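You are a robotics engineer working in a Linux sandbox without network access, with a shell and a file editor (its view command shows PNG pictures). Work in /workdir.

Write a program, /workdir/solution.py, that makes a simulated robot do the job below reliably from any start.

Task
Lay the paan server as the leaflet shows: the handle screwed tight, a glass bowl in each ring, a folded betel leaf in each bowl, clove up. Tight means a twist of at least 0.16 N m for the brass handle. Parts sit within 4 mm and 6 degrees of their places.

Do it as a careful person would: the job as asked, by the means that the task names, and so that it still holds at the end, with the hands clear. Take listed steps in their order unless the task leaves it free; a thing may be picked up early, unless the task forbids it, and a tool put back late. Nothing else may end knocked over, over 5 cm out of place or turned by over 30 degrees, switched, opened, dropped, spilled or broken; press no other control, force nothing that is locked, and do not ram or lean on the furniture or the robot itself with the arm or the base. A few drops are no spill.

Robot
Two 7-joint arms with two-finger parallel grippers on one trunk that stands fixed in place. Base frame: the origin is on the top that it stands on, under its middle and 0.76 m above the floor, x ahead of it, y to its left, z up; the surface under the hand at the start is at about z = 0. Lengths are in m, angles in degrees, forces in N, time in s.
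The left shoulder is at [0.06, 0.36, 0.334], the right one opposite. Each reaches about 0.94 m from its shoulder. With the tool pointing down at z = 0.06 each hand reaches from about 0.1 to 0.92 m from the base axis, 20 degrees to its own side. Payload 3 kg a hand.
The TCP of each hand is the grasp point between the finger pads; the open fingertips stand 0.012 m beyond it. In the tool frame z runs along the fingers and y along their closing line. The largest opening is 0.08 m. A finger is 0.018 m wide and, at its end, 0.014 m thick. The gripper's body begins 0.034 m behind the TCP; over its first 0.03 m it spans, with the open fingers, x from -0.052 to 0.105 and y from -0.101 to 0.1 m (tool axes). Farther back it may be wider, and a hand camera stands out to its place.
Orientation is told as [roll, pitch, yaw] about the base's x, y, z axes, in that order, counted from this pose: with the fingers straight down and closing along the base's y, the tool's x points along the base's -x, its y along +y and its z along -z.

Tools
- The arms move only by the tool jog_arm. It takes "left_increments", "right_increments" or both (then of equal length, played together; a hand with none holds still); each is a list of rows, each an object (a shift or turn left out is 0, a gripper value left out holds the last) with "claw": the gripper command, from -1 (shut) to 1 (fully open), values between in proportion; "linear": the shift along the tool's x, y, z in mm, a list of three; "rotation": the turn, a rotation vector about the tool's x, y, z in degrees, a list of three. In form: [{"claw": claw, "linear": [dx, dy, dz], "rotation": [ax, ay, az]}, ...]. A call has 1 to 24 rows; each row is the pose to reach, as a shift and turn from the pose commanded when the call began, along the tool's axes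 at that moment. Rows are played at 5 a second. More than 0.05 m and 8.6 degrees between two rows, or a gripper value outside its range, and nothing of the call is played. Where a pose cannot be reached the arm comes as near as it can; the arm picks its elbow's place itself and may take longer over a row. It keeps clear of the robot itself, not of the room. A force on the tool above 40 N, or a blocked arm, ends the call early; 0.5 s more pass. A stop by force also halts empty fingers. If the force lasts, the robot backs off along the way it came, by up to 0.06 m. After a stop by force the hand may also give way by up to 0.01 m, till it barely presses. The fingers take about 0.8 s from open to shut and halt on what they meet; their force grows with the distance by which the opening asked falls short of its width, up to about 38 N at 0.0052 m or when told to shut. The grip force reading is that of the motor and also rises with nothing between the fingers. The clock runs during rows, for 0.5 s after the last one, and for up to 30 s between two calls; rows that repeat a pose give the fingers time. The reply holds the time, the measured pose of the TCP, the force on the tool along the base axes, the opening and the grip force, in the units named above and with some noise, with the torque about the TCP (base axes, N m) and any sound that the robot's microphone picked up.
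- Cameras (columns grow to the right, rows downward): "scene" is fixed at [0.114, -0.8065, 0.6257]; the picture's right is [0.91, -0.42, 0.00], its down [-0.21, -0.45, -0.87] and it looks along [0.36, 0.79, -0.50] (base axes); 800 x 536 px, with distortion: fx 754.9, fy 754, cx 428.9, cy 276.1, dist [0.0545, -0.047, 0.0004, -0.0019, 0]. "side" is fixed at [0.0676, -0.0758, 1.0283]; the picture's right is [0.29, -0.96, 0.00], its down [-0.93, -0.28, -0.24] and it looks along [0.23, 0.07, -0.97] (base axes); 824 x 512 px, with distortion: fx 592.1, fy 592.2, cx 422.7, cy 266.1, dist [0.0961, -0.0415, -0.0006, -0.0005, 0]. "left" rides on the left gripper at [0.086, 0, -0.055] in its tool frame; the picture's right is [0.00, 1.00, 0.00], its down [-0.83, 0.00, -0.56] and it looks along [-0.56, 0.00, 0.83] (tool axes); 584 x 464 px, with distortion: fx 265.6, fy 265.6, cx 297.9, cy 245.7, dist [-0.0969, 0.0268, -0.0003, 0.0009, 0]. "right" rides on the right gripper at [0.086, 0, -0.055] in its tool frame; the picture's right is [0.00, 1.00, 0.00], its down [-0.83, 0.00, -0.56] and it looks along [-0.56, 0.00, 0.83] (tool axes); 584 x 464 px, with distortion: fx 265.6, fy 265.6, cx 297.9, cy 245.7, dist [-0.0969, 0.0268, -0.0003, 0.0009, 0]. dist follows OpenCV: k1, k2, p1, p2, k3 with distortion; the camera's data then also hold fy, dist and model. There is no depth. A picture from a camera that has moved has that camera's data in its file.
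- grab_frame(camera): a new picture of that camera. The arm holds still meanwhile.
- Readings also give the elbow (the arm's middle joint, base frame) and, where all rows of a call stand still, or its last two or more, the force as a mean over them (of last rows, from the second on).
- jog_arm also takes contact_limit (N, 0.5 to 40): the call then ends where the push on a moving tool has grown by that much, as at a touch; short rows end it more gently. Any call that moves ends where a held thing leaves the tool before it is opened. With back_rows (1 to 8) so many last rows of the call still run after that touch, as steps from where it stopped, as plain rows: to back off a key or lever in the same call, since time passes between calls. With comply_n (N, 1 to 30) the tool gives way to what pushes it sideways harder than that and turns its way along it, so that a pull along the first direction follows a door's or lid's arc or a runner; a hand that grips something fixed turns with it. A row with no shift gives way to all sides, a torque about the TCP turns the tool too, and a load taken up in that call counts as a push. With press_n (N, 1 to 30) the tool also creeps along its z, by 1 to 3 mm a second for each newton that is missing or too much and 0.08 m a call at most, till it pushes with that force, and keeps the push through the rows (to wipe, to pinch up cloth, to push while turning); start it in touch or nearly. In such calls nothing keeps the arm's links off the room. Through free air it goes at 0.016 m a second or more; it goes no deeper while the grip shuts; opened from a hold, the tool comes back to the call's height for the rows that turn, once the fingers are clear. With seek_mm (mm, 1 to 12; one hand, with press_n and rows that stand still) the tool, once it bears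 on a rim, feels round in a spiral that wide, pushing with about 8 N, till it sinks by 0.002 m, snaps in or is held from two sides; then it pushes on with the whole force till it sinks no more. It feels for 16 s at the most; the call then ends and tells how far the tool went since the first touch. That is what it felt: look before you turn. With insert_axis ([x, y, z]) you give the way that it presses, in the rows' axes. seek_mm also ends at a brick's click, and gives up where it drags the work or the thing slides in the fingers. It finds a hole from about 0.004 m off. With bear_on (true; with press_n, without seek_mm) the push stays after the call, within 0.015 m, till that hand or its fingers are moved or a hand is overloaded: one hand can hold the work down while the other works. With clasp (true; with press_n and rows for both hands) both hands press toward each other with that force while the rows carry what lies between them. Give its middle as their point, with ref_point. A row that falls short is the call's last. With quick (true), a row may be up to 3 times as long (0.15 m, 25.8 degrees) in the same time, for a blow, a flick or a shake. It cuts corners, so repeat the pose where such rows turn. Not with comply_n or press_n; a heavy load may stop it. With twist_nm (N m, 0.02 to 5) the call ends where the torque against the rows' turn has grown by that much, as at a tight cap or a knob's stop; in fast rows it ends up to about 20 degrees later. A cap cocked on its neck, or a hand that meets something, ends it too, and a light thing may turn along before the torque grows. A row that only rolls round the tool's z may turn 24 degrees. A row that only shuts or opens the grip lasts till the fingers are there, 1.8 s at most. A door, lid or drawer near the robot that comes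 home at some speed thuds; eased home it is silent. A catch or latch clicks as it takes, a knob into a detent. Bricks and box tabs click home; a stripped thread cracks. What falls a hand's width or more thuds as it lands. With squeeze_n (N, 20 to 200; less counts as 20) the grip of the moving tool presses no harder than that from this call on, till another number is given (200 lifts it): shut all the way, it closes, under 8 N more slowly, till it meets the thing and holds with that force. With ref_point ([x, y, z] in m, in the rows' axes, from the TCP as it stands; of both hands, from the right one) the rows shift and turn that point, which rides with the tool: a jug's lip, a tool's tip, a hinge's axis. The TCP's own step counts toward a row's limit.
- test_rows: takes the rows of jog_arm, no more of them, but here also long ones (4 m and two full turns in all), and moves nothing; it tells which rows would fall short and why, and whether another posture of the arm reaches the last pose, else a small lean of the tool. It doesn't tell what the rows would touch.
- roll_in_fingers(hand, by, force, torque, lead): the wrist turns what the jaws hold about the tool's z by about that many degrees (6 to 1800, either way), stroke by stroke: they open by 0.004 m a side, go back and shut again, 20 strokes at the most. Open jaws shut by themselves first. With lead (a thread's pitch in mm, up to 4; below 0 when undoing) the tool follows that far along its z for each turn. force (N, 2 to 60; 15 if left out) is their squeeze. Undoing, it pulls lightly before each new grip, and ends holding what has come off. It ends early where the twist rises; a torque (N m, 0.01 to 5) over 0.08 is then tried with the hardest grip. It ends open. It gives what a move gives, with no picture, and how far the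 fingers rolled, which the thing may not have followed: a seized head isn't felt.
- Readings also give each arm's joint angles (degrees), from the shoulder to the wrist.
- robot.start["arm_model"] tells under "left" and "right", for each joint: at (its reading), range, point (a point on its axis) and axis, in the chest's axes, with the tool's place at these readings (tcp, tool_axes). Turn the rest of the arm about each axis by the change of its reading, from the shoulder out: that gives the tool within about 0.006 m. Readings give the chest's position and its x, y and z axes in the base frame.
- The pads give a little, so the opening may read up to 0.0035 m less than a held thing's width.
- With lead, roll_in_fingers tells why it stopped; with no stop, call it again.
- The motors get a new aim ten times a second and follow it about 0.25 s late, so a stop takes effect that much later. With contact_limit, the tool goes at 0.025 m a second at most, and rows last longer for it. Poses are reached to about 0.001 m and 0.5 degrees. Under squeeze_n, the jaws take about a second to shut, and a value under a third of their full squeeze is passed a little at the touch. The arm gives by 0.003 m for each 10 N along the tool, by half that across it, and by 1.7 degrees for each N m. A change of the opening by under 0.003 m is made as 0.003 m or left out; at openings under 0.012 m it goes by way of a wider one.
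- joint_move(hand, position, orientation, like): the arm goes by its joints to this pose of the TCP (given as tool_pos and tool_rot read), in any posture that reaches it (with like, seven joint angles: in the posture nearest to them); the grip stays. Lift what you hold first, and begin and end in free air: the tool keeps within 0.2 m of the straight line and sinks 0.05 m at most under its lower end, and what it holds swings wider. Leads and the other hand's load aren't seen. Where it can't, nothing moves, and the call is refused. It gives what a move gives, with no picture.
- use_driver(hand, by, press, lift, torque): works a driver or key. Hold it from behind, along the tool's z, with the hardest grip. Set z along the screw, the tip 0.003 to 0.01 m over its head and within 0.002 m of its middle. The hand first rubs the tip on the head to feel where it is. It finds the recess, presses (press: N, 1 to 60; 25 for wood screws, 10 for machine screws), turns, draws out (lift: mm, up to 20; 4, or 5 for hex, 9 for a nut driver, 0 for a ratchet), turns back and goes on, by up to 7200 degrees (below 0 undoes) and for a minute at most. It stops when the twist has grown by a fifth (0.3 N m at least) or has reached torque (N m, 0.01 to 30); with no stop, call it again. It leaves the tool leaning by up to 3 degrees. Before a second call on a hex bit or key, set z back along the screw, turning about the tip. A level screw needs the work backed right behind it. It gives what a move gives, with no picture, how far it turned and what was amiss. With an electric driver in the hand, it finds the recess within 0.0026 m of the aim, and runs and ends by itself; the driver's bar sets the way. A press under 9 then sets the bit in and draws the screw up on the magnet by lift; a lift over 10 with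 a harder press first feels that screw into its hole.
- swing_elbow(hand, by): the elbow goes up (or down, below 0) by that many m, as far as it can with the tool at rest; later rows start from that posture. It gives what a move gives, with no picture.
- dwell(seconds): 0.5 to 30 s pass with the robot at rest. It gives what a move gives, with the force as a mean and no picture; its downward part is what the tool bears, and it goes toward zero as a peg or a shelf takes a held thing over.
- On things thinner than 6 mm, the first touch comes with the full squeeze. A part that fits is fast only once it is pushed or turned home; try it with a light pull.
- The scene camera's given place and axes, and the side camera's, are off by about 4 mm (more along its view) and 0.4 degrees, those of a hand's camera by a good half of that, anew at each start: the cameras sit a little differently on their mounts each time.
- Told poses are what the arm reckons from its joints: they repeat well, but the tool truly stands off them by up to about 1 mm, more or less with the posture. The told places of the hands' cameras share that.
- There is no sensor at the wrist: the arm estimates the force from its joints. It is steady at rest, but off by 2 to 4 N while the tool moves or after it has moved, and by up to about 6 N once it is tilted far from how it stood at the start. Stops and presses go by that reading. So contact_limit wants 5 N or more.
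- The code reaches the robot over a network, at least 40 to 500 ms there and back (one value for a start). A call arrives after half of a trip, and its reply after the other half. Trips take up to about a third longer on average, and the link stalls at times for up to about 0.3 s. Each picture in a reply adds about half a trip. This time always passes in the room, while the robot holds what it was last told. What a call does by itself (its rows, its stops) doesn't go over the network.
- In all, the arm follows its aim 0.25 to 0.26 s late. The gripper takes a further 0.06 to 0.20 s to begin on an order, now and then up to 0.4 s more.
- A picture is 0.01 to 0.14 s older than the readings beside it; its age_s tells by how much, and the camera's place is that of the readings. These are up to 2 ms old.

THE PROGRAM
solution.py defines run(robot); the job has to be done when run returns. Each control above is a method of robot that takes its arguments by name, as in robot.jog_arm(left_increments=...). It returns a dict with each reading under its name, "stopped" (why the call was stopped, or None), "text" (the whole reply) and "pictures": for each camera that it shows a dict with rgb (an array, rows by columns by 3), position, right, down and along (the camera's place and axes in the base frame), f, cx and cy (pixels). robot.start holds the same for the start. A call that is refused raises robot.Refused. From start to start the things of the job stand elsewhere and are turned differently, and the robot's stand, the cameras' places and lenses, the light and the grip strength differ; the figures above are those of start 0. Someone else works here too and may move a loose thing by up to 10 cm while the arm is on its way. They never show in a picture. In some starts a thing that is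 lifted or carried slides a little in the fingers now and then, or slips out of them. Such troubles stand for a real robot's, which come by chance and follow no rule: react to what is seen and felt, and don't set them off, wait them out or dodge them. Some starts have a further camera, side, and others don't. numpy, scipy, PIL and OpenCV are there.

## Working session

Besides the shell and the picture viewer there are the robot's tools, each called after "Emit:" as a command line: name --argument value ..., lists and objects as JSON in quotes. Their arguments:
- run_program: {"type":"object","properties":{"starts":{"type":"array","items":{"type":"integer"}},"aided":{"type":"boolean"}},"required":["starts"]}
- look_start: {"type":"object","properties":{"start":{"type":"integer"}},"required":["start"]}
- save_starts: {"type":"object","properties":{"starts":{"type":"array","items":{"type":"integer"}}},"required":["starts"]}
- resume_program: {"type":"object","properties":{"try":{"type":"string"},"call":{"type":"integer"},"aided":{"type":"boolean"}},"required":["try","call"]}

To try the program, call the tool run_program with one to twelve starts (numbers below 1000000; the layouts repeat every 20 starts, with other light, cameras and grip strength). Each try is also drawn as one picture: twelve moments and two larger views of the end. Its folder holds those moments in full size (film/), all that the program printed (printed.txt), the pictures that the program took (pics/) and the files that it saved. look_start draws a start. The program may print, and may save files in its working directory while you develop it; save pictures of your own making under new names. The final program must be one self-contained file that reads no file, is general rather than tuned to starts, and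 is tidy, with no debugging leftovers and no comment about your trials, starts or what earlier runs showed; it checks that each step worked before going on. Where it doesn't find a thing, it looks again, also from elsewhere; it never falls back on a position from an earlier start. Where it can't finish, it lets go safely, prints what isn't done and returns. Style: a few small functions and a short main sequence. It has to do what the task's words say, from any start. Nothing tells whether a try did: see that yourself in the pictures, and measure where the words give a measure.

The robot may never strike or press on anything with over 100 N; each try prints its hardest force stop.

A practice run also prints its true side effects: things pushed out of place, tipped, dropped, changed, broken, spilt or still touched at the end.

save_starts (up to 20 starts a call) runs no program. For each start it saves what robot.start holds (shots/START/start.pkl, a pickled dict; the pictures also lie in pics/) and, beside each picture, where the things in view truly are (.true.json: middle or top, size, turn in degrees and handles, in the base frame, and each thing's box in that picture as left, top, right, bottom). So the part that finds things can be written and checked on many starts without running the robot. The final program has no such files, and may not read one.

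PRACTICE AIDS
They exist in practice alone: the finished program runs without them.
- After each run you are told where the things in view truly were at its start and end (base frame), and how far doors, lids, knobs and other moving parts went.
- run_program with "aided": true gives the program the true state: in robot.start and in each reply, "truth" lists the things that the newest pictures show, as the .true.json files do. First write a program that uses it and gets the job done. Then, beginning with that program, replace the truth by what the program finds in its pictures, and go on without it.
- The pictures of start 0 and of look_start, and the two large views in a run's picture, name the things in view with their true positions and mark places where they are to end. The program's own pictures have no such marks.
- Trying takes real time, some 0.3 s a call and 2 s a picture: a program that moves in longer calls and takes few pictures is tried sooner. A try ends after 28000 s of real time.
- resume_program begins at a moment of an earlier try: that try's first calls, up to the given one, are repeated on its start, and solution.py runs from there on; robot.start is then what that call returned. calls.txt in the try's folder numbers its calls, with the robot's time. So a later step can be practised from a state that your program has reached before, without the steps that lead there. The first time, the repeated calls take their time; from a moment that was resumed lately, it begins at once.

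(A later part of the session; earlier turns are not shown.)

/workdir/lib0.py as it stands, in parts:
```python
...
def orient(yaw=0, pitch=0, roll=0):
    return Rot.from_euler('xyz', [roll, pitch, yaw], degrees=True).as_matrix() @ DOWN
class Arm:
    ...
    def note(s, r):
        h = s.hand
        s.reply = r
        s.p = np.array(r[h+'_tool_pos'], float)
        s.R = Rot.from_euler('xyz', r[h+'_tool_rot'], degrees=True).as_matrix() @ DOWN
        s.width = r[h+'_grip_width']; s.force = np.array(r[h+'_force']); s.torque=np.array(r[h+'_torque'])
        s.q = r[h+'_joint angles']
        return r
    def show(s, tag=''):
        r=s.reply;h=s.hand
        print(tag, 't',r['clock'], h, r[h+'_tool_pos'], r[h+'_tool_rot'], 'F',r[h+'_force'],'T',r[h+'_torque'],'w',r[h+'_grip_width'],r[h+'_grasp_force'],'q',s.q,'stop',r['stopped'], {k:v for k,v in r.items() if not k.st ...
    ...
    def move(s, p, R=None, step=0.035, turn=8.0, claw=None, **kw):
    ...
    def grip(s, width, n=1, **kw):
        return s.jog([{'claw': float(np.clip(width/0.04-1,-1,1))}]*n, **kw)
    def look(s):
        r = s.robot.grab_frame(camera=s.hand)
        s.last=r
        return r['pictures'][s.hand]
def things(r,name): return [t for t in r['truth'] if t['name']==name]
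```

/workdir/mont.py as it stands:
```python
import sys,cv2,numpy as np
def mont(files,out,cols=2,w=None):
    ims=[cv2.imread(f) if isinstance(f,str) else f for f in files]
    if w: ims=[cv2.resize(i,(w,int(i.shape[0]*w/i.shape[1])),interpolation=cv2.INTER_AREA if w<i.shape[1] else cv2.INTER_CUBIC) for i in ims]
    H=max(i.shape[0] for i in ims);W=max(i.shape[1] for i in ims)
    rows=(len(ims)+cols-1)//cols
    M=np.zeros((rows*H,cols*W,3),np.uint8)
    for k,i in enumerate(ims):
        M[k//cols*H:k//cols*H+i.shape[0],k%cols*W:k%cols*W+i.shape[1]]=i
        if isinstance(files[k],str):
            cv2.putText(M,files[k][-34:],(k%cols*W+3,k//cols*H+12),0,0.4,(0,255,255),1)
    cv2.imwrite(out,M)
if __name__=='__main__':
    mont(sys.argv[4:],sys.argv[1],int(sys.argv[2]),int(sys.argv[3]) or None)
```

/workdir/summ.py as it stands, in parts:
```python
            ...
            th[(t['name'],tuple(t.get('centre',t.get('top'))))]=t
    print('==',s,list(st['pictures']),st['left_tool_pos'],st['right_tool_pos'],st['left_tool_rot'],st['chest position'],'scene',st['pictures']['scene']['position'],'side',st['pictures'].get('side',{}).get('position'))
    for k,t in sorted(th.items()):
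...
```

View /workdir/v/a.png

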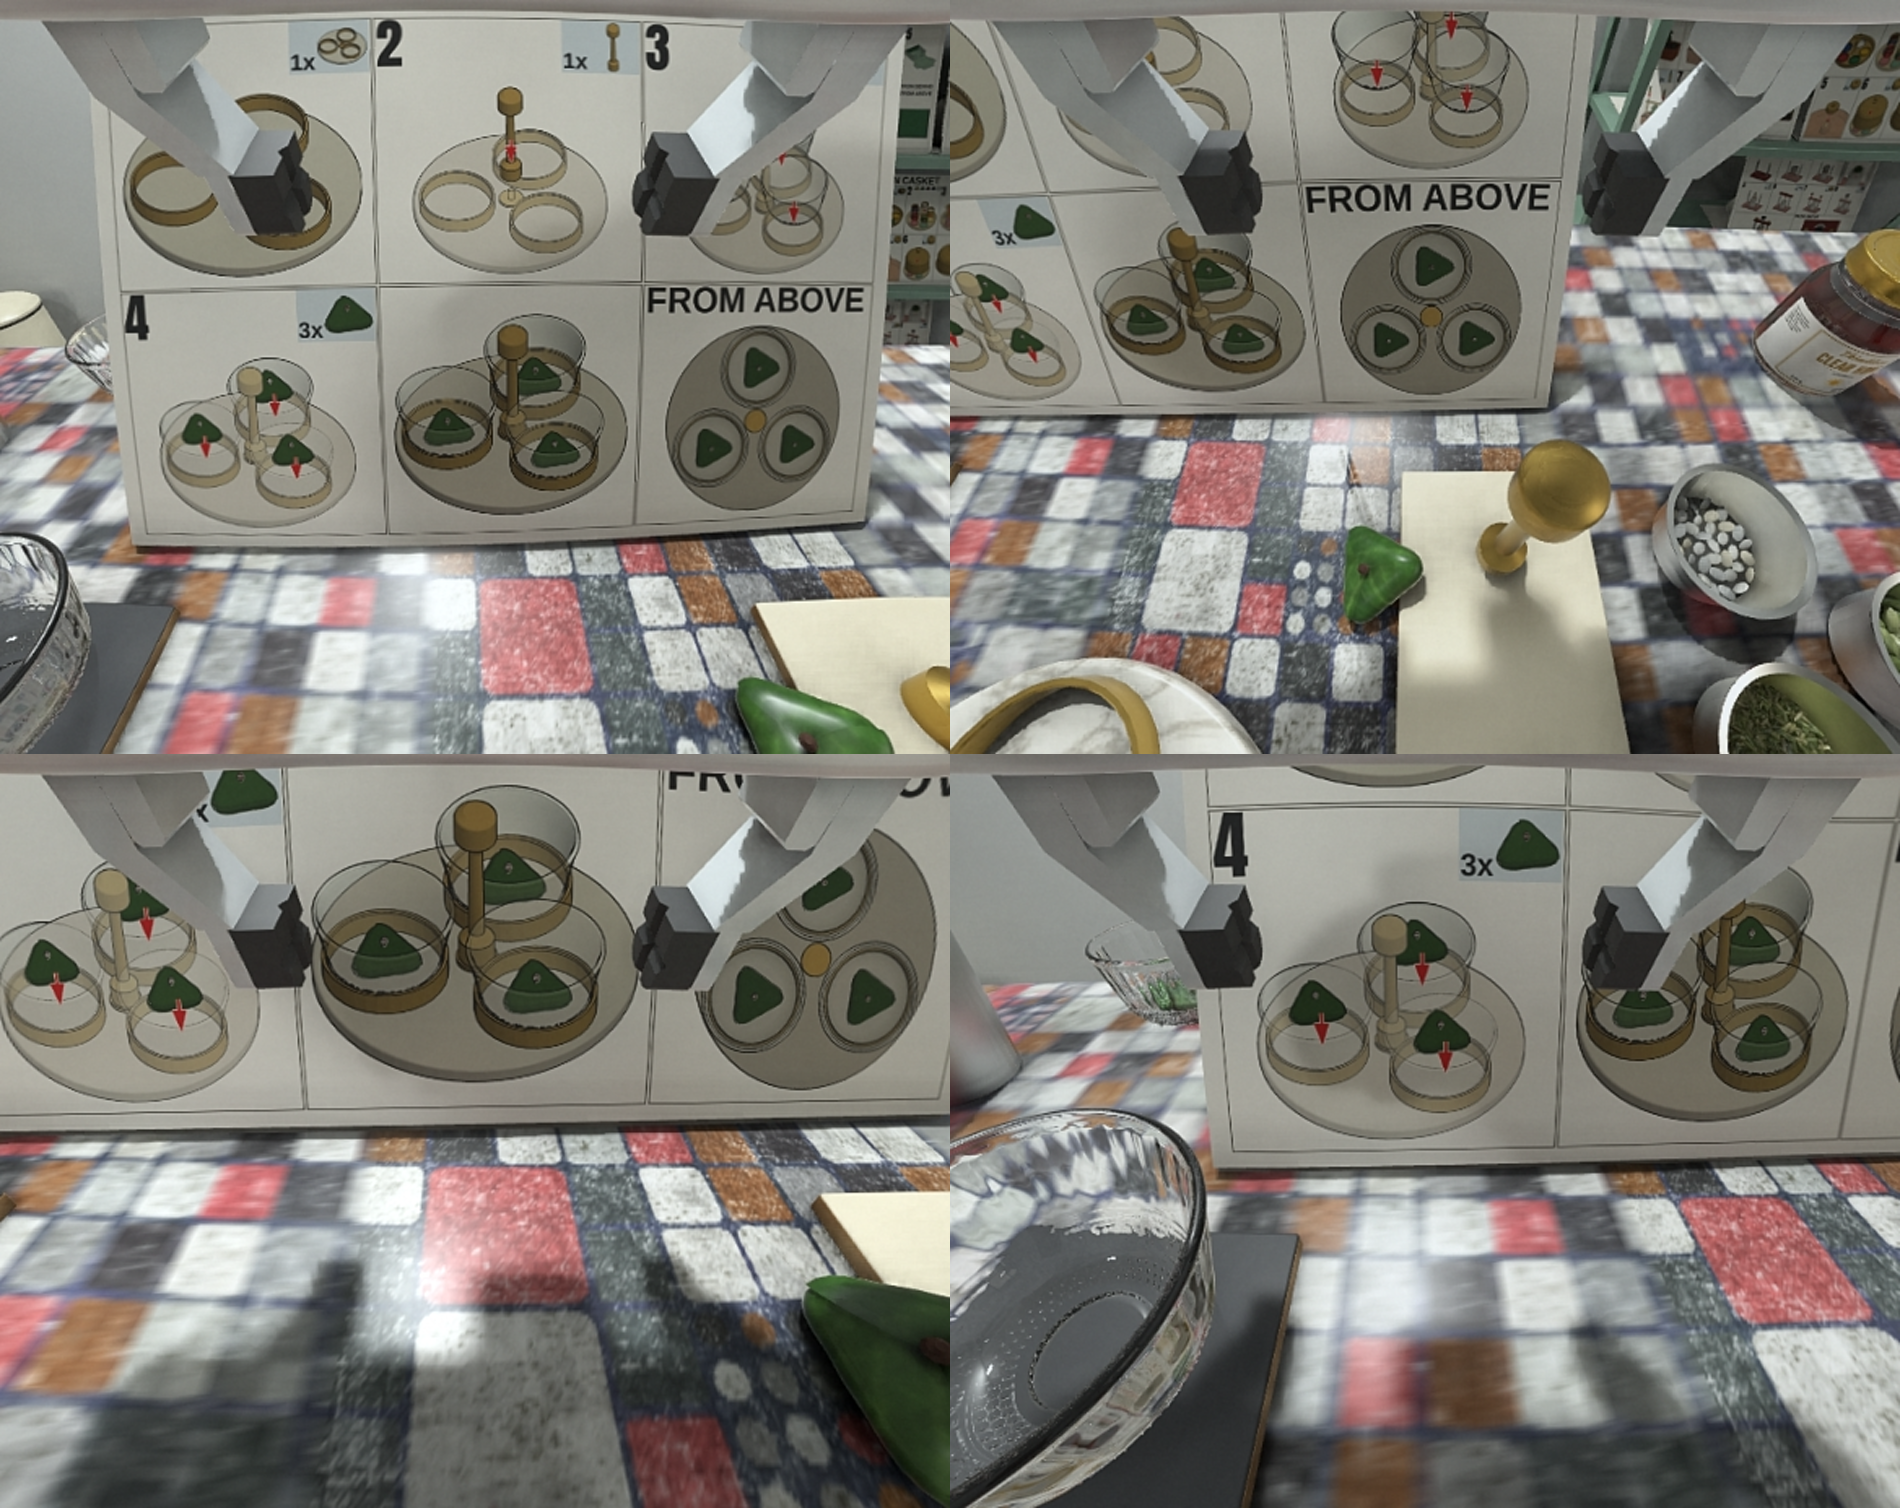

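View /workdir/v/b.png

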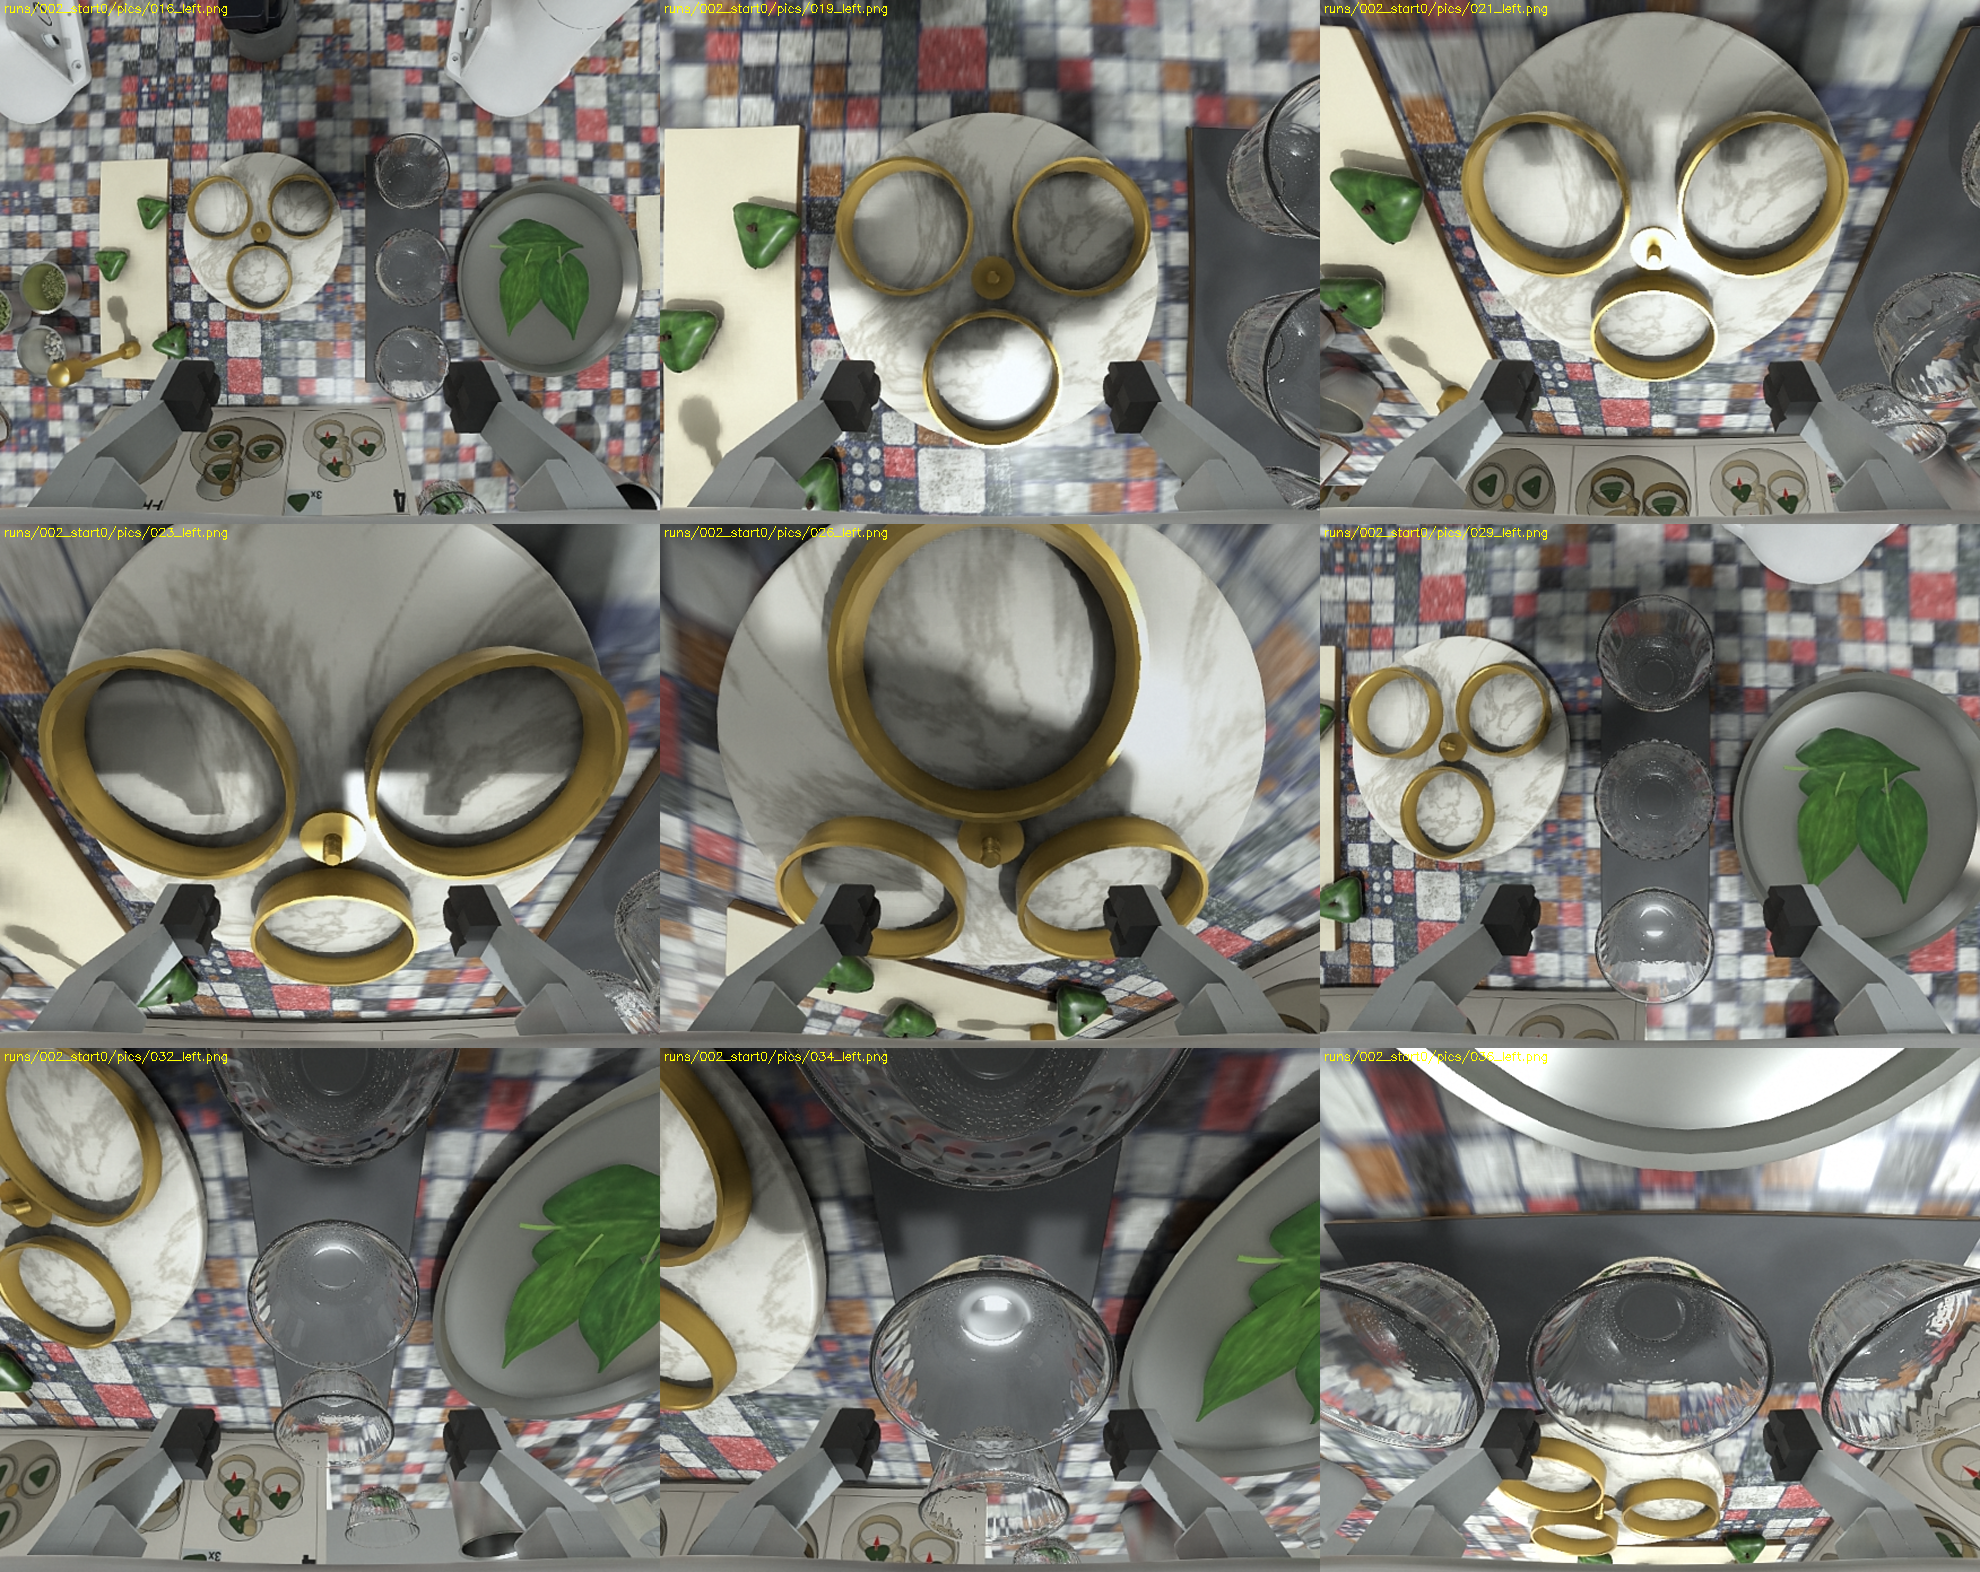

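View /workdir/v/c.png

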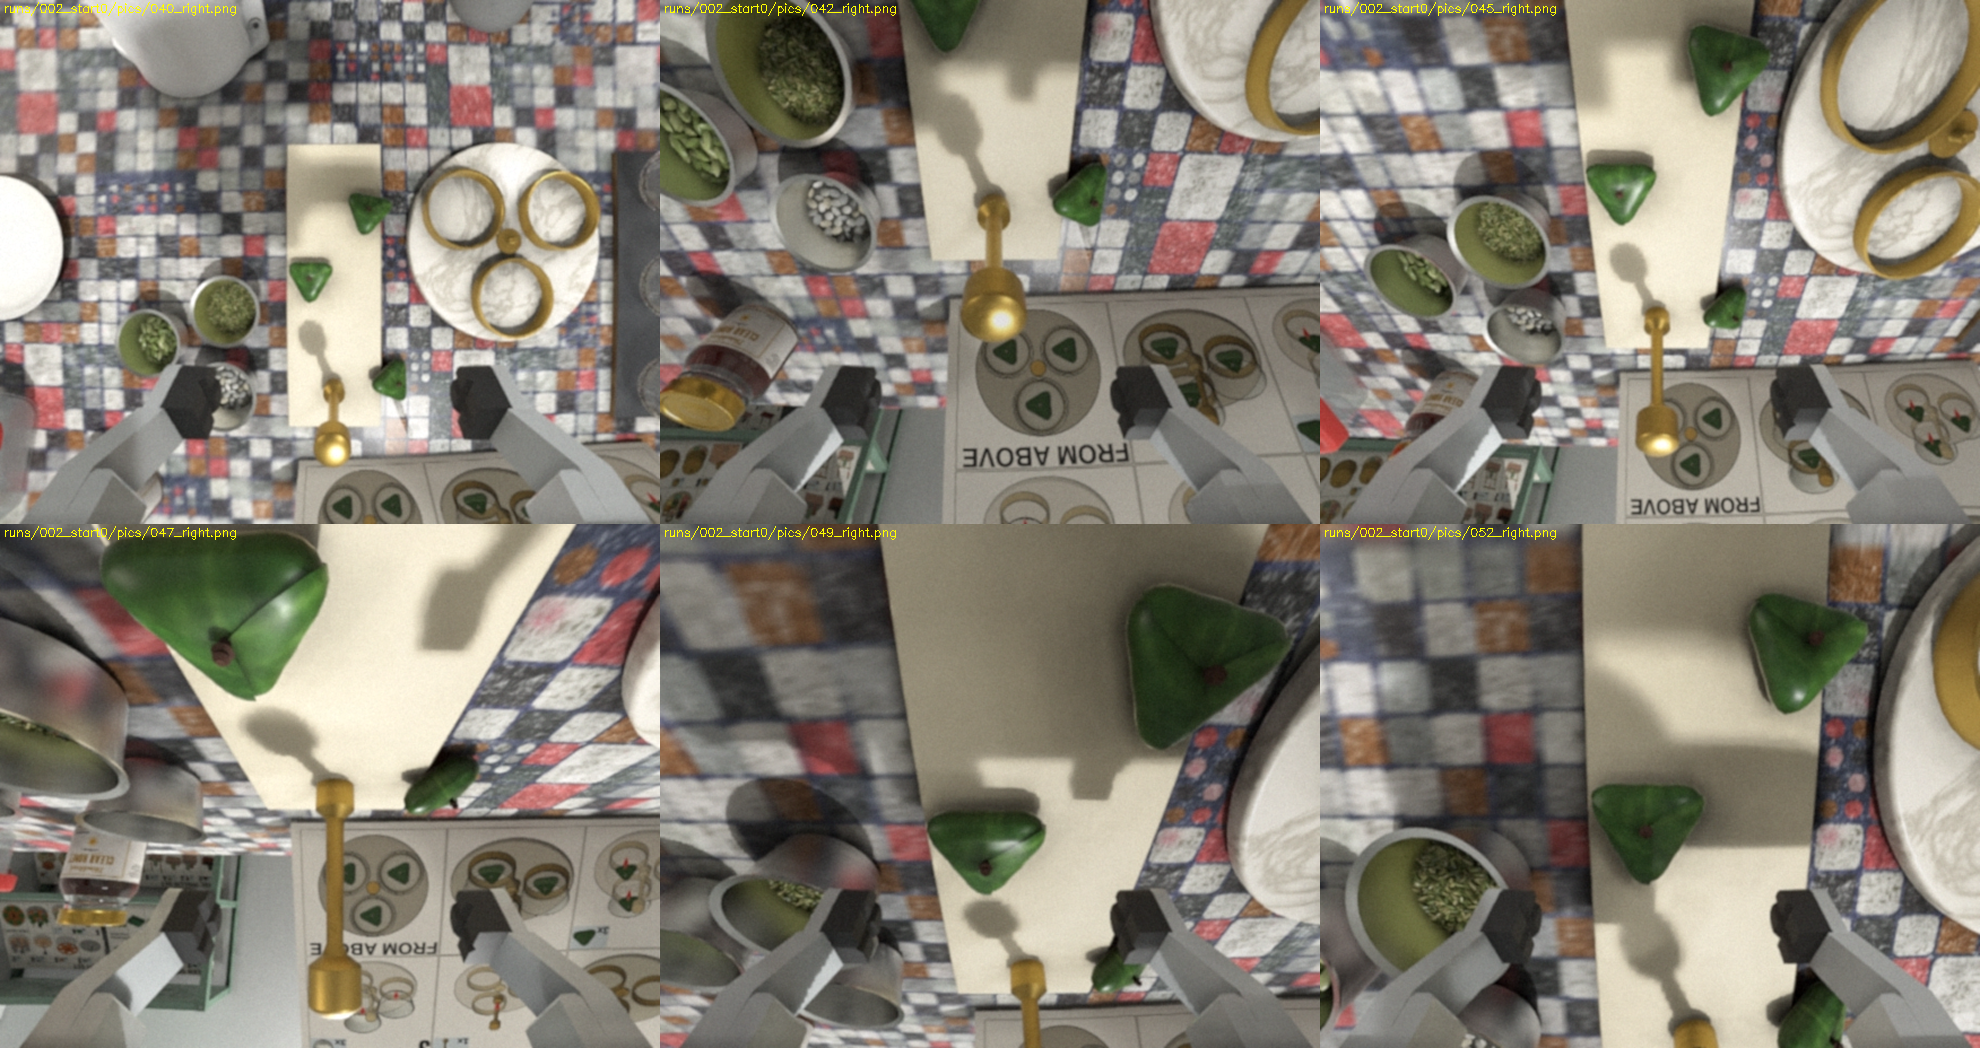

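```bash
cd /workdir; cat > cu.py <<'E'
import json,cv2,numpy as np
from mont import mont
def load(path):
    d=json.load(open(path.replace('.png','.json')))
    for k in('position','right','down','along','dist'): d[k]=np.array(d[k],float)
    d['rgb']=cv2.imread(path)[:,:,::-1].copy(); return d
def proj(c,P):
    P=np.asarray(P,float)-c['position']
    z=P@c['along'];x=P@c['right']/z;y=P@c['down']/z
    k1,k2,p1,p2,k3=c['dist'];r=x*x+y*y;g=1+k1*r+k2*r*r+k3*r**3
    return np.stack([c['cx']+c['f']*(x*g+2*p1*x*y+p2*(r+2*x*x)),c['cy']+c['fy']*(y*g+p1*(r+2*y*y)+2*p2*x*y)],-1)
def plane(c,o,u,v,half,res):
    g=np.arange(-half,half+res/2,res)
    P=np.asarray(o,float)+g[None,:,None]*np.asarray(u,float)+g[:,None,None]*np.asarray(v,float)
    m=proj(c,P).astype(np.float32)
    return cv2.remap(c['rgb'],m[...,0],m[...,1],cv2.INTER_CUBIC)[:,:,::-1].copy()
def grid(im,res,step=0.01,col=(255,255,0)):
    n=im.shape[0];c=n//2;o=im.copy()
    for k in range(-50,51):
        p=int(round(c+k*step/res))
        if 0<=p<n:
            cc=(0,0,255) if k==0 else col
            cv2.line(o,(p,0),(p,n),cc,1);cv2.line(o,(0,p),(n,p),cc,1)
    im=cv2.addWeighted(im,0.7,o,0.3,0)
    for k in range(-50,51,2):
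        p=int(round(c+k*step/res))
        if 0<=p<n:
            cv2.putText(im,str(int(round(k*step*1000))),(p-8,10),0,0.33,(0,255,255),1);cv2.putText(im,str(int(round(-k*step*1000))),(0,p+3),0,0.33,(0,255,255),1)
    return im
def top(c,xy,z,half,res): return plane(c,[xy[0],xy[1],z],[0,-1,0],[-1,0,0],half,res)
E
cat > ex2.py <<'E'
def run(robot):
    L,R=Arm(robot,'left'),Arm(robot,'right')
    S=np.array(things(robot.start,'paan server')[0]['centre']);S[2]=0
    H=np.array(things(robot.start,'brass handle')[0]['centre']);H[2]=0
    L.move([0.42,0.07,0.36],orient(-90,-56));L.show()
    for yaw in (0,90,-90):
        R.move([0.42,-0.12,0.27],orient(yaw)) if yaw!=-90 else (R.move([0.42,-0.12,0.27],orient(0)),R.move([0.42,-0.12,0.27],orient(-90)))
        R.show();L.look()
    R.grip(0.04);R.show();L.look()
    R.move([0.42,-0.12,0.32],orient(0),claw=1)
    R.move([0.42,-0.08,0.32],orient(0,0,90));R.show();L.look()
    R.move([0.42,-0.15,0.3],orient(0));R.show()
    L.move([0.42,0.2,0.3],orient(-90,-30))
    # handle
    R.move(H+[0,0,0.17],orient(0));R.move(H+[0,0,0.12],orient(0));R.show()
    R.grip(0);R.show('grip');print(R.reply['text']);R.look()
    R.move(H+[0,0,0.17],orient(0),step=0.01);R.show('lift');R.look()
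    R.move(S+[0,0,0.17],orient(0));R.move(S+[0,0,0.15],orient(0));R.show('over');R.look()
    L.move(S+[0.09,0.11,0.13],orient(-125,-25));L.show();L.look()
    R.move(S+[0,0,0.11],orient(0),contact_limit=6,step=0.003);R.show('down');print(R.reply['text']);R.look();L.look()
    for i in range(3):
        r=R.note(robot.roll_in_fingers(hand='right',by=1800,torque=0.22,lead=1.5,force=20));R.show('roll');print(r['text'][:300]);L.look()
        print(things(L.last,'paan server'),things(L.last,'brass handle'))
E
cat lib0.py ex2.py > solution.py
python3 - <<'E'
from cu import *
P='runs/002_start0/pics/'
a=load(P+'019_left.png');b=load(P+'023_left.png');h=load(P+'047_right.png');w=load(P+'036_left.png');l=load(P+'052_right.png')
mont([grid(top(a,[0.305,0.005],0.032,0.12,0.0003),0.0003),grid(plane(b,[0.305,0.005,0],[0,-1,0],[0,0,-1],0.04,0.0001),0.0001,0.005),
grid(plane(h,[0.47,-0.188,0.07],[0,-1,0],[0,0,-1],0.08,0.0002),0.0002),grid(top(l,[0.273,-0.147],0.017,0.04,0.0001),0.0001,0.005)],'v/a.png',2)
E
```

```text
(no output)
```

View /workdir/v/a.png

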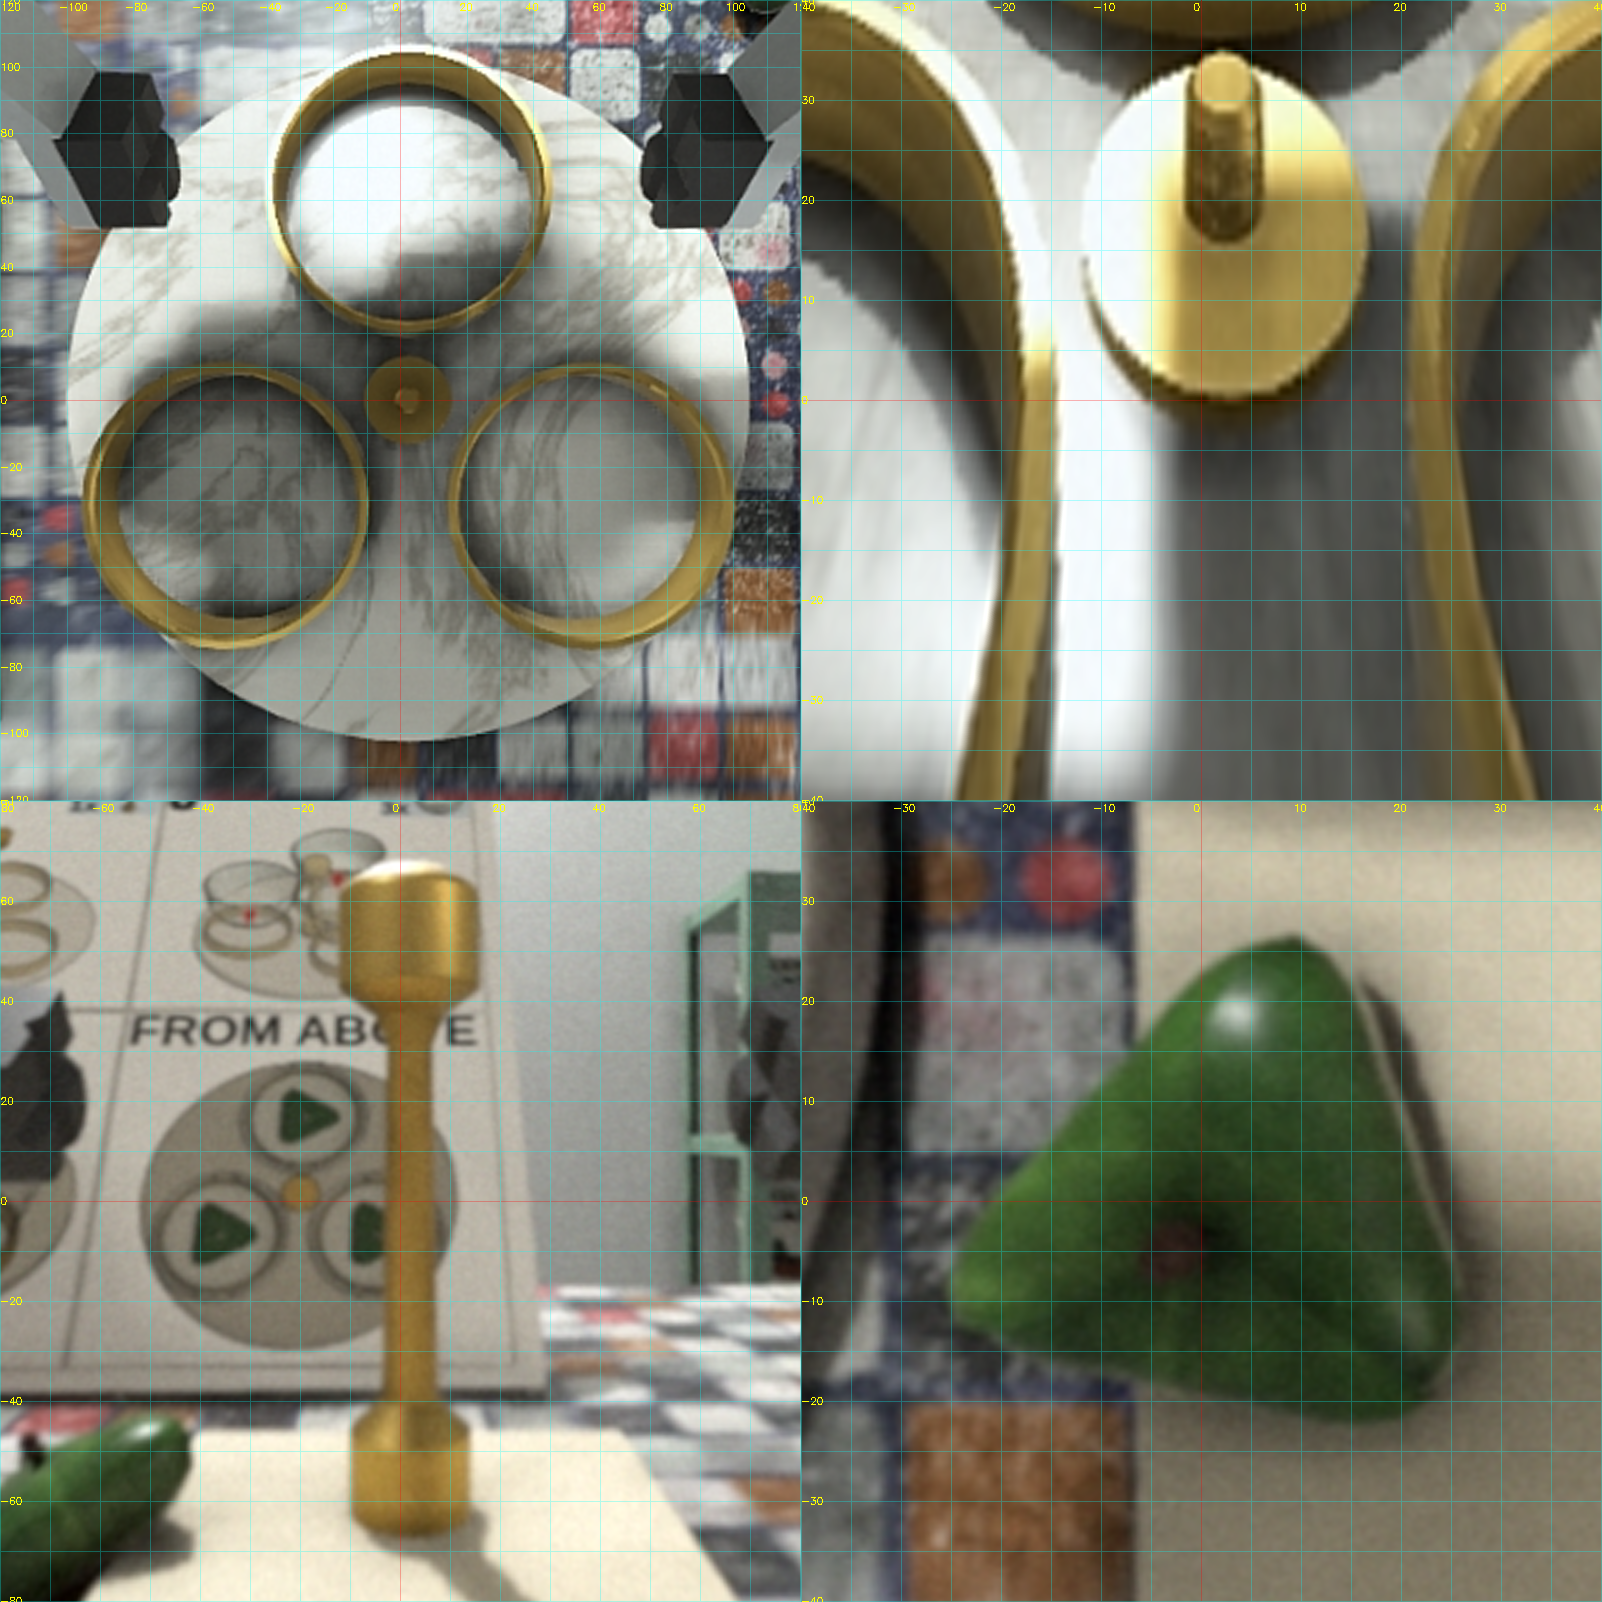

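Emit:
run_program --starts '[0]' --aided true

```text
start 0: the program ran to its end; ended at 162 s after 35 calls; force stops 0; side effects: none; picture: runs/003_start0/film.png
truly, at the start (base frame, m): paan server middle [0.305, 0.005, 0.016], turned -90.0 degrees; glass serving bowl middle [0.237, 0.2, 0.035], turned -90.0 degrees; folded betel leaf middle [0.273, -0.147, 0.02], turned 110.0 degrees; glass serving bowl middle [0.355, 0.2, 0.035], turned -50.0 degrees; folded betel leaf middle [0.344, -0.209, 0.02], turned 120.0 degrees; glass serving bowl middle [0.473, 0.2, 0.035], turned -10.0 degrees; folded betel leaf middle [0.456, -0.121, 0.015], turned 156.0 degrees; brass handle middle [0.47, -0.188, 0.071], turned -90.0 degrees; lid middle [0.6, -0.43, 0.093], turned -102.0 degrees; honey jar middle [0.6, -0.43, 0.048], turned -102.0 degrees; steel cup of cardamom pods middle [0.415, -0.385, 0.02], turned -90.0 degrees; lid middle [0.56, -0.6, 0.059], turned -12.0 degrees; steel cup of rock sugar middle [0.47, -0.305, 0.02], turned -90.0 degrees; food box middle [0.56, -0.6, 0.03], turned -12.0 degrees; leaflet middle [0.649, -0.016, 0.133], turned -88.0 degrees; steel cup of fennel seeds middle [0.38, -0.3, 0.02], turned -90.0 degrees
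truly, at the end (base frame, m): paan server middle [0.305, 0.005, 0.016], turned -90.0 degrees; glass serving bowl middle [0.237, 0.2, 0.035], turned -90.0 degrees; folded betel leaf middle [0.273, -0.147, 0.02], turned 110.0 degrees; glass serving bowl middle [0.355, 0.2, 0.035], turned -50.0 degrees; folded betel leaf middle [0.344, -0.209, 0.02], turned 120.0 degrees; glass serving bowl middle [0.473, 0.2, 0.035], turned -10.0 degrees; folded betel leaf middle [0.456, -0.121, 0.015], turned 156.0 degrees; brass handle middle [0.305, 0.005, 0.082], turned -82.0 degrees; bowl board middle [0.355, 0.2, 0.004], turned -90.0 degrees; leaf board middle [0.355, -0.188, 0.01], turned -90.0 degrees; leaflet middle [0.649, -0.016, 0.133], turned -88.0 degrees; fresh betel leaf middle [0.397, 0.366, 0.005], its own corners [[0.359, 0.405, 0.005], [0.345, 0.356, 0.006], [0.402, 0.34, 0.005], [0.416, 0.387, 0.004]], 100% lying open; fresh betel leaf middle [0.321, 0.405, 0.005], its own corners [[0.297, 0.348, 0.004], [0.355, 0.354, 0.005], [0.324, 0.47, 0.004], [0.321, 0.47, 0.004]], 100% lying open; steel thali middle [0.37, 0.41, 0.012], turned -90.0 degrees; steel cup of fennel seeds middle [0.38, -0.3, 0.02], turned -90.0 degrees; steel tumbler middle [0.615, 0.365, 0.049], turned -90.0 degrees
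 t 102.3 right [0.3056, 0.0045, 0.1317] [-0.3, -0.1, -40.6] F [2.0, -0.6, -0.6] T [0.01, 0.35, 0.11] w 0.0425 0.2 q [31.9, 4.4, 23.5, 148.8, -3.9, 27.5, 99.4] stop None {'fingers rolled': 940.0, 'strokes': 6} []
clock: 102.3
left_tool_pos: [0.3952, 0.1151, 0.1298]
left_tool_rot: [0.0, -24.7, -124.9]
left_force: [0.3, 0.0, -1.1]
left_mean force: [0.25, -0.02, -1.03]
left_torque: [0.02, -0.06, 0.01]
left_grip_width: 0.08
left_grasp_force: 0.0
left_joint angles: [46.8, 3.4, -15.9, 149.3, 44.3, 38.1, -131.9]
le
[{'name': 'paan server', 'centre': [0.305, 0.005, 0.016], 'size': [0.224, 0.224, 0.032], 'yaw': -90.0, 'tilt': 0, 'foot_top_z': [0.0, 0.032]}] [{'name': 'brass handle', 'centre': [0.305, 0.005, 0.083], 'size': [0.028, 0.028, 0.125], 'yaw': 50.0, 'tilt': 0, 'foot_top_z': [0.021, 0.146]}]
roll t 149.1 right [0.3051, 0.0049, 0.1299] [0.2, 0.2, 57.4] F [-0.7, -0.5, -1.4] T [-0.1, -0.07, -0.07] w 0.0434 0.1 q [26.3, 5.0, 29.0, 148.9, -4.8, 27.1, 2.0] stop the twist at the wrist rose to the torque asked for {'fingers rolled': 492.0, 'strokes': 5} []
clock: 149.1
left_tool_pos: [0.3952, 0.1151, 0.1298]
left_tool_rot: [0.0, -24.7, -124.9]
left_force: [0.2, -0.1, -1.0]
left_mean force: [0.29, -0.08, -1.01]
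left_torque: [0.01, -0.07, -0.01]
left_grip_width: 0.08
left_grasp_force: 0.1
left_joint angles: [46.8, 3.4, -15.9, 149.3, 44.3, 38.1, -131.9]

[{'name': 'paan server', 'centre': [0.305, 0.005, 0.016], 'size': [0.224, 0.224, 0.032], 'yaw': -90.0, 'tilt': 0, 'foot_top_z': [0.0, 0.032]}] [{'name': 'brass handle', 'centre': [0.305, 0.005, 0.082], 'size': [0.028, 0.028, 0.125], 'yaw': -79.0, 'tilt': 0, 'foot_top_z': [0.019, 0.144]}]
roll t 162.1 right [0.3052, 0.005, 0.1297] [0.2, 0.2, 53.7] F [0.2, -0.4, -1.3] T [-0.11, 0.08, 0.11] w 0.0425 0.0 q [26.6, 5.0, 28.7, 148.9, -4.8, 27.0, 5.8] stop the twist at the wrist rose to the torque asked for {'fingers rolled': 2.0, 'strokes': 2} []
clock: 162.1
left_tool_pos: [0.3952, 0.1151, 0.1298]
left_tool_rot: [0.0, -24.7, -124.9]
left_force: [0.3, -0.1, -1.1]
left_mean force: [0.23, -0.06, -1.03]
left_torque: [-0.03, -0.06, 0.01]
left_grip_width: 0.08
left_grasp_force: 0.1
left_joint angles: [46.8, 3.4, -15.9, 149.3, 44.3, 38.1, -131.9]

[{'name': 'paan server', 'centre': [0.305, 0.005, 0.016], 'size': [0.224, 0.224, 0.032], 'yaw': -90.0, 'tilt': 0, 'foot_top_z': [0.0, 0.032]}] [{'name': 'brass handle', 'centre': [0.305, 0.005, 0.082], 'size': [0.028, 0.028, 0.125], 'yaw': -82.0, 'tilt': 0, 'foot_top_z': [0.019, 0.144]}]
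```

```bash
cd /workdir; grep -E " t [0-9]|^[A-Za-z ]*:" runs/003_start0/printed.txt | grep -v -E "^(left_|right_|chest|clock)" | cut -c1-300; ls runs/003_start0/pics/*.png | xargs -n1 basename | tr '\n' ' '
```

```text
 t 3.2 left [0.4203, 0.0699, 0.3601] [0.2, -56.0, -90.3] F [2.4, -1.4, -1.1] T [0.17, 0.05, -0.29] w 0.08 0.0 q [50.1, -25.9, -21.4, 149.9, 64.4, 43.1, -107.3] stop None {"left joints allow a turn about the tool's z of": [190.0, -230.0]} []
 t 5.8 right [0.4198, -0.1196, 0.2695] [-0.1, 0.0, -0.1] F [1.3, -2.7, 0.6] T [0.27, -0.01, 0.04] w 0.08 0.0 q [9.9, -16.3, 23.7, 144.9, 8.3, 50.5, 27.5] stop None {"right joints allow a turn about the tool's z of": [120.0, -250.0]} []
 t 9.1 right [0.4202, -0.1198, 0.27] [0.1, 0.0, 90.3] F [-0.3, -0.5, 0.3] T [-0.03, -0.1, 0.04] w 0.08 0.0 q [21.8, -15.3, 11.8, 144.9, 4.1, 50.2, -59.7] stop None {"right joints allow a turn about the tool's z of": [210.0, -150.0]} []
 t 15.3 right [0.4204, -0.1196, 0.2706] [0.2, 0.1, -89.7] F [2.3, -0.6, -1.0] T [0.08, 0.27, -0.08] w 0.08 0.0 q [-1.7, -18.4, 35.0, 144.8, 13.5, 51.0, 113.1] stop None {"right joints allow a turn about the tool's z of": [30.0, -330.0]} []
 t 16.7 right [0.4203, -0.1196, 0.2702] [0.2, 0.1, -89.8] F [2.0, -1.2, -1.2] T [0.13, 0.28, -0.08] w 0.04 0.0 q [-1.7, -18.4, 35.0, 144.8, 13.5, 50.9, 113.2] stop None {"right joints allow a turn about the tool's z of": [30.0, -330.0]} []
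 t 23.0 right [0.4202, -0.08, 0.3199] [90.2, 0.3, -0.5] F [1.6, -1.6, -1.0] T [-0.14, 0.44, 0.62] w 0.08 0.0 q [31.1, -9.9, -17.5, 154.3, 100.3, 79.6, -56.0] stop None {"right joints allow a turn about the tool's z of": [170.0, -150.0]} []
 t 26.2 right [0.4205, -0.1499, 0.2996] [-0.3, -0.1, 0.3] F [1.1, 0.5, 0.1] T [-0.12, 0.16, 0.01] w 0.08 0.0 q [11.4, -21.4, 18.4, 145.2, 7.7, 55.5, 23.9] stop None {"right joints allow a turn about the tool's z of": [130.0, -280.0]} []
 t 30.5 right [0.4697, -0.1883, 0.1201] [-0.2, 0.1, 0.0] F [-0.2, 0.1, -0.3] T [-0.13, 0.07, 0.05] w 0.08 0.1 q [6.6, 6.7, 15.5, 148.1, -4.4, 25.7, 26.0] stop None {"right joints allow a turn about the tool's z of": [90.0, -270.0]} []
grip t 31.9 right [0.4695, -0.1884, 0.1198] [-0.2, 0.1, 0.0] F [-0.1, -0.1, -0.3] T [-0.15, 0.04, 0.02] w 0.0273 38.5 q [6.6, 6.7, 15.5, 148.2, -4.5, 25.6, 26.1] stop None {"right joints allow a turn about the tool's z of": [90.0, -270.0]} []
lift t 33.9 right [0.4699, -0.1876, 0.1704] [-0.2, 0.1, 0.0] F [-0.4, -3.1, -1.2] T [0.24, -0.02, -0.04] w 0.0273 38.3 q [6.5, -1.2, 16.4, 147.6, 0.4, 33.8, 22.6] stop None {"right joints allow a turn about the tool's z of": [90.0, -230.0]} []
over t 37.3 right [0.3052, 0.005, 0.1509] [0.2, -0.1, -0.1] F [0.8, -1.1, -1.0] T [0.0, 0.11, 0.16] w 0.0273 37.7 q [21.8, 1.0, 34.2, 149.2, -1.1, 29.8, 57.0] stop None {"right joints allow a turn about the tool's z of": [60.0, -260.0]} []
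 t 39.5 left [0.3952, 0.1151, 0.1299] [0.0, -24.7, -125.0] F [0.4, 0.1, -1.0] T [0.01, 0.0, 0.02] w 0.08 0.1 q [46.9, 3.4, -16.0, 149.3, 44.2, 38.2, -132.0] stop None {"left joints allow a turn about the tool's z of": [70.0, -250.0]} []
down t 41.7 right [0.3046, 0.0049, 0.1358] [0.2, -0.1, -0.1] F [-0.8, 1.2, -2.8] T [-0.03, 0.15, 0.07] w 0.0273 38.2 q [21.9, 3.8, 33.5, 149.3, -4.6, 27.4, 59.5] stop stopped in row 7 (right hand): the force on the tool changed by as much as was asked; the commanded pose now lies on the row's line, 
roll t 102.3 right [0.3056, 0.0045, 0.1317] [-0.3, -0.1, -40.6] F [2.0, -0.6, -0.6] T [0.01, 0.35, 0.11] w 0.0425 0.2 q [31.9, 4.4, 23.5, 148.8, -3.9, 27.5, 99.4] stop None {'fingers rolled': 940.0, 'strokes': 6} []
roll t 149.1 right [0.3051, 0.0049, 0.1299] [0.2, 0.2, 57.4] F [-0.7, -0.5, -1.4] T [-0.1, -0.07, -0.07] w 0.0434 0.1 q [26.3, 5.0, 29.0, 148.9, -4.8, 27.1, 2.0] stop the twist at the wrist rose to the torque asked for {'fingers rolled': 492.0, 'strokes': 5} []
roll t 162.1 right [0.3052, 0.005, 0.1297] [0.2, 0.2, 53.7] F [0.2, -0.4, -1.3] T [-0.11, 0.08, 0.11] w 0.0425 0.0 q [26.6, 5.0, 28.7, 148.9, -4.8, 27.0, 5.8] stop the twist at the wrist rose to the torque asked for {'fingers rolled': 2.0, 'strokes': 2} []
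000_left.png 000_right.png 000_scene.png 000_side.png 004_left.png 006_left.png 010_left.png 012_left.png 016_left.png 024_right.png 026_right.png 030_right.png 032_left.png 034_right.png 035_left.png 038_left.png 041_left.png 044_left.png 
```

```bash
cd /workdir; grep "^down" runs/003_start0/printed.txt | cut -c150-; python3 - <<'E'
from cu import *
P='runs/003_start0/pics/'
ims=[grid(plane(load(P+f'{n:03d}_left.png'),[0.42,-0.12,0.27+0.06],[1,0,0],[0,0,-1],0.16,0.0005),0.0005,0.02) for n in (4,6,10)]
ims+=[cv2.resize(cv2.imread(P+n+'.png'),(641,510)) for n in('016_left','026_right','030_right','032_left','035_left','044_left')]
M=np.vstack([np.hstack(ims[0:3]),np.hstack(ims[3:6]),np.hstack(ims[6:9])]);cv2.imwrite('v/a.png',M)
E
```

```text
 27.4, 59.5] stop stopped in row 7 (right hand): the force on the tool changed by as much as was asked; the commanded pose now lies on the row's line, as far along as the tool got {"right joints allow a turn about the tool's z of": [60.0, -310.0], 'stopped in row 7 (right hand)': "the force on the tool changed by as much as was asked; the commanded pose now lies on the row's line, as far along as the tool got"} []
```

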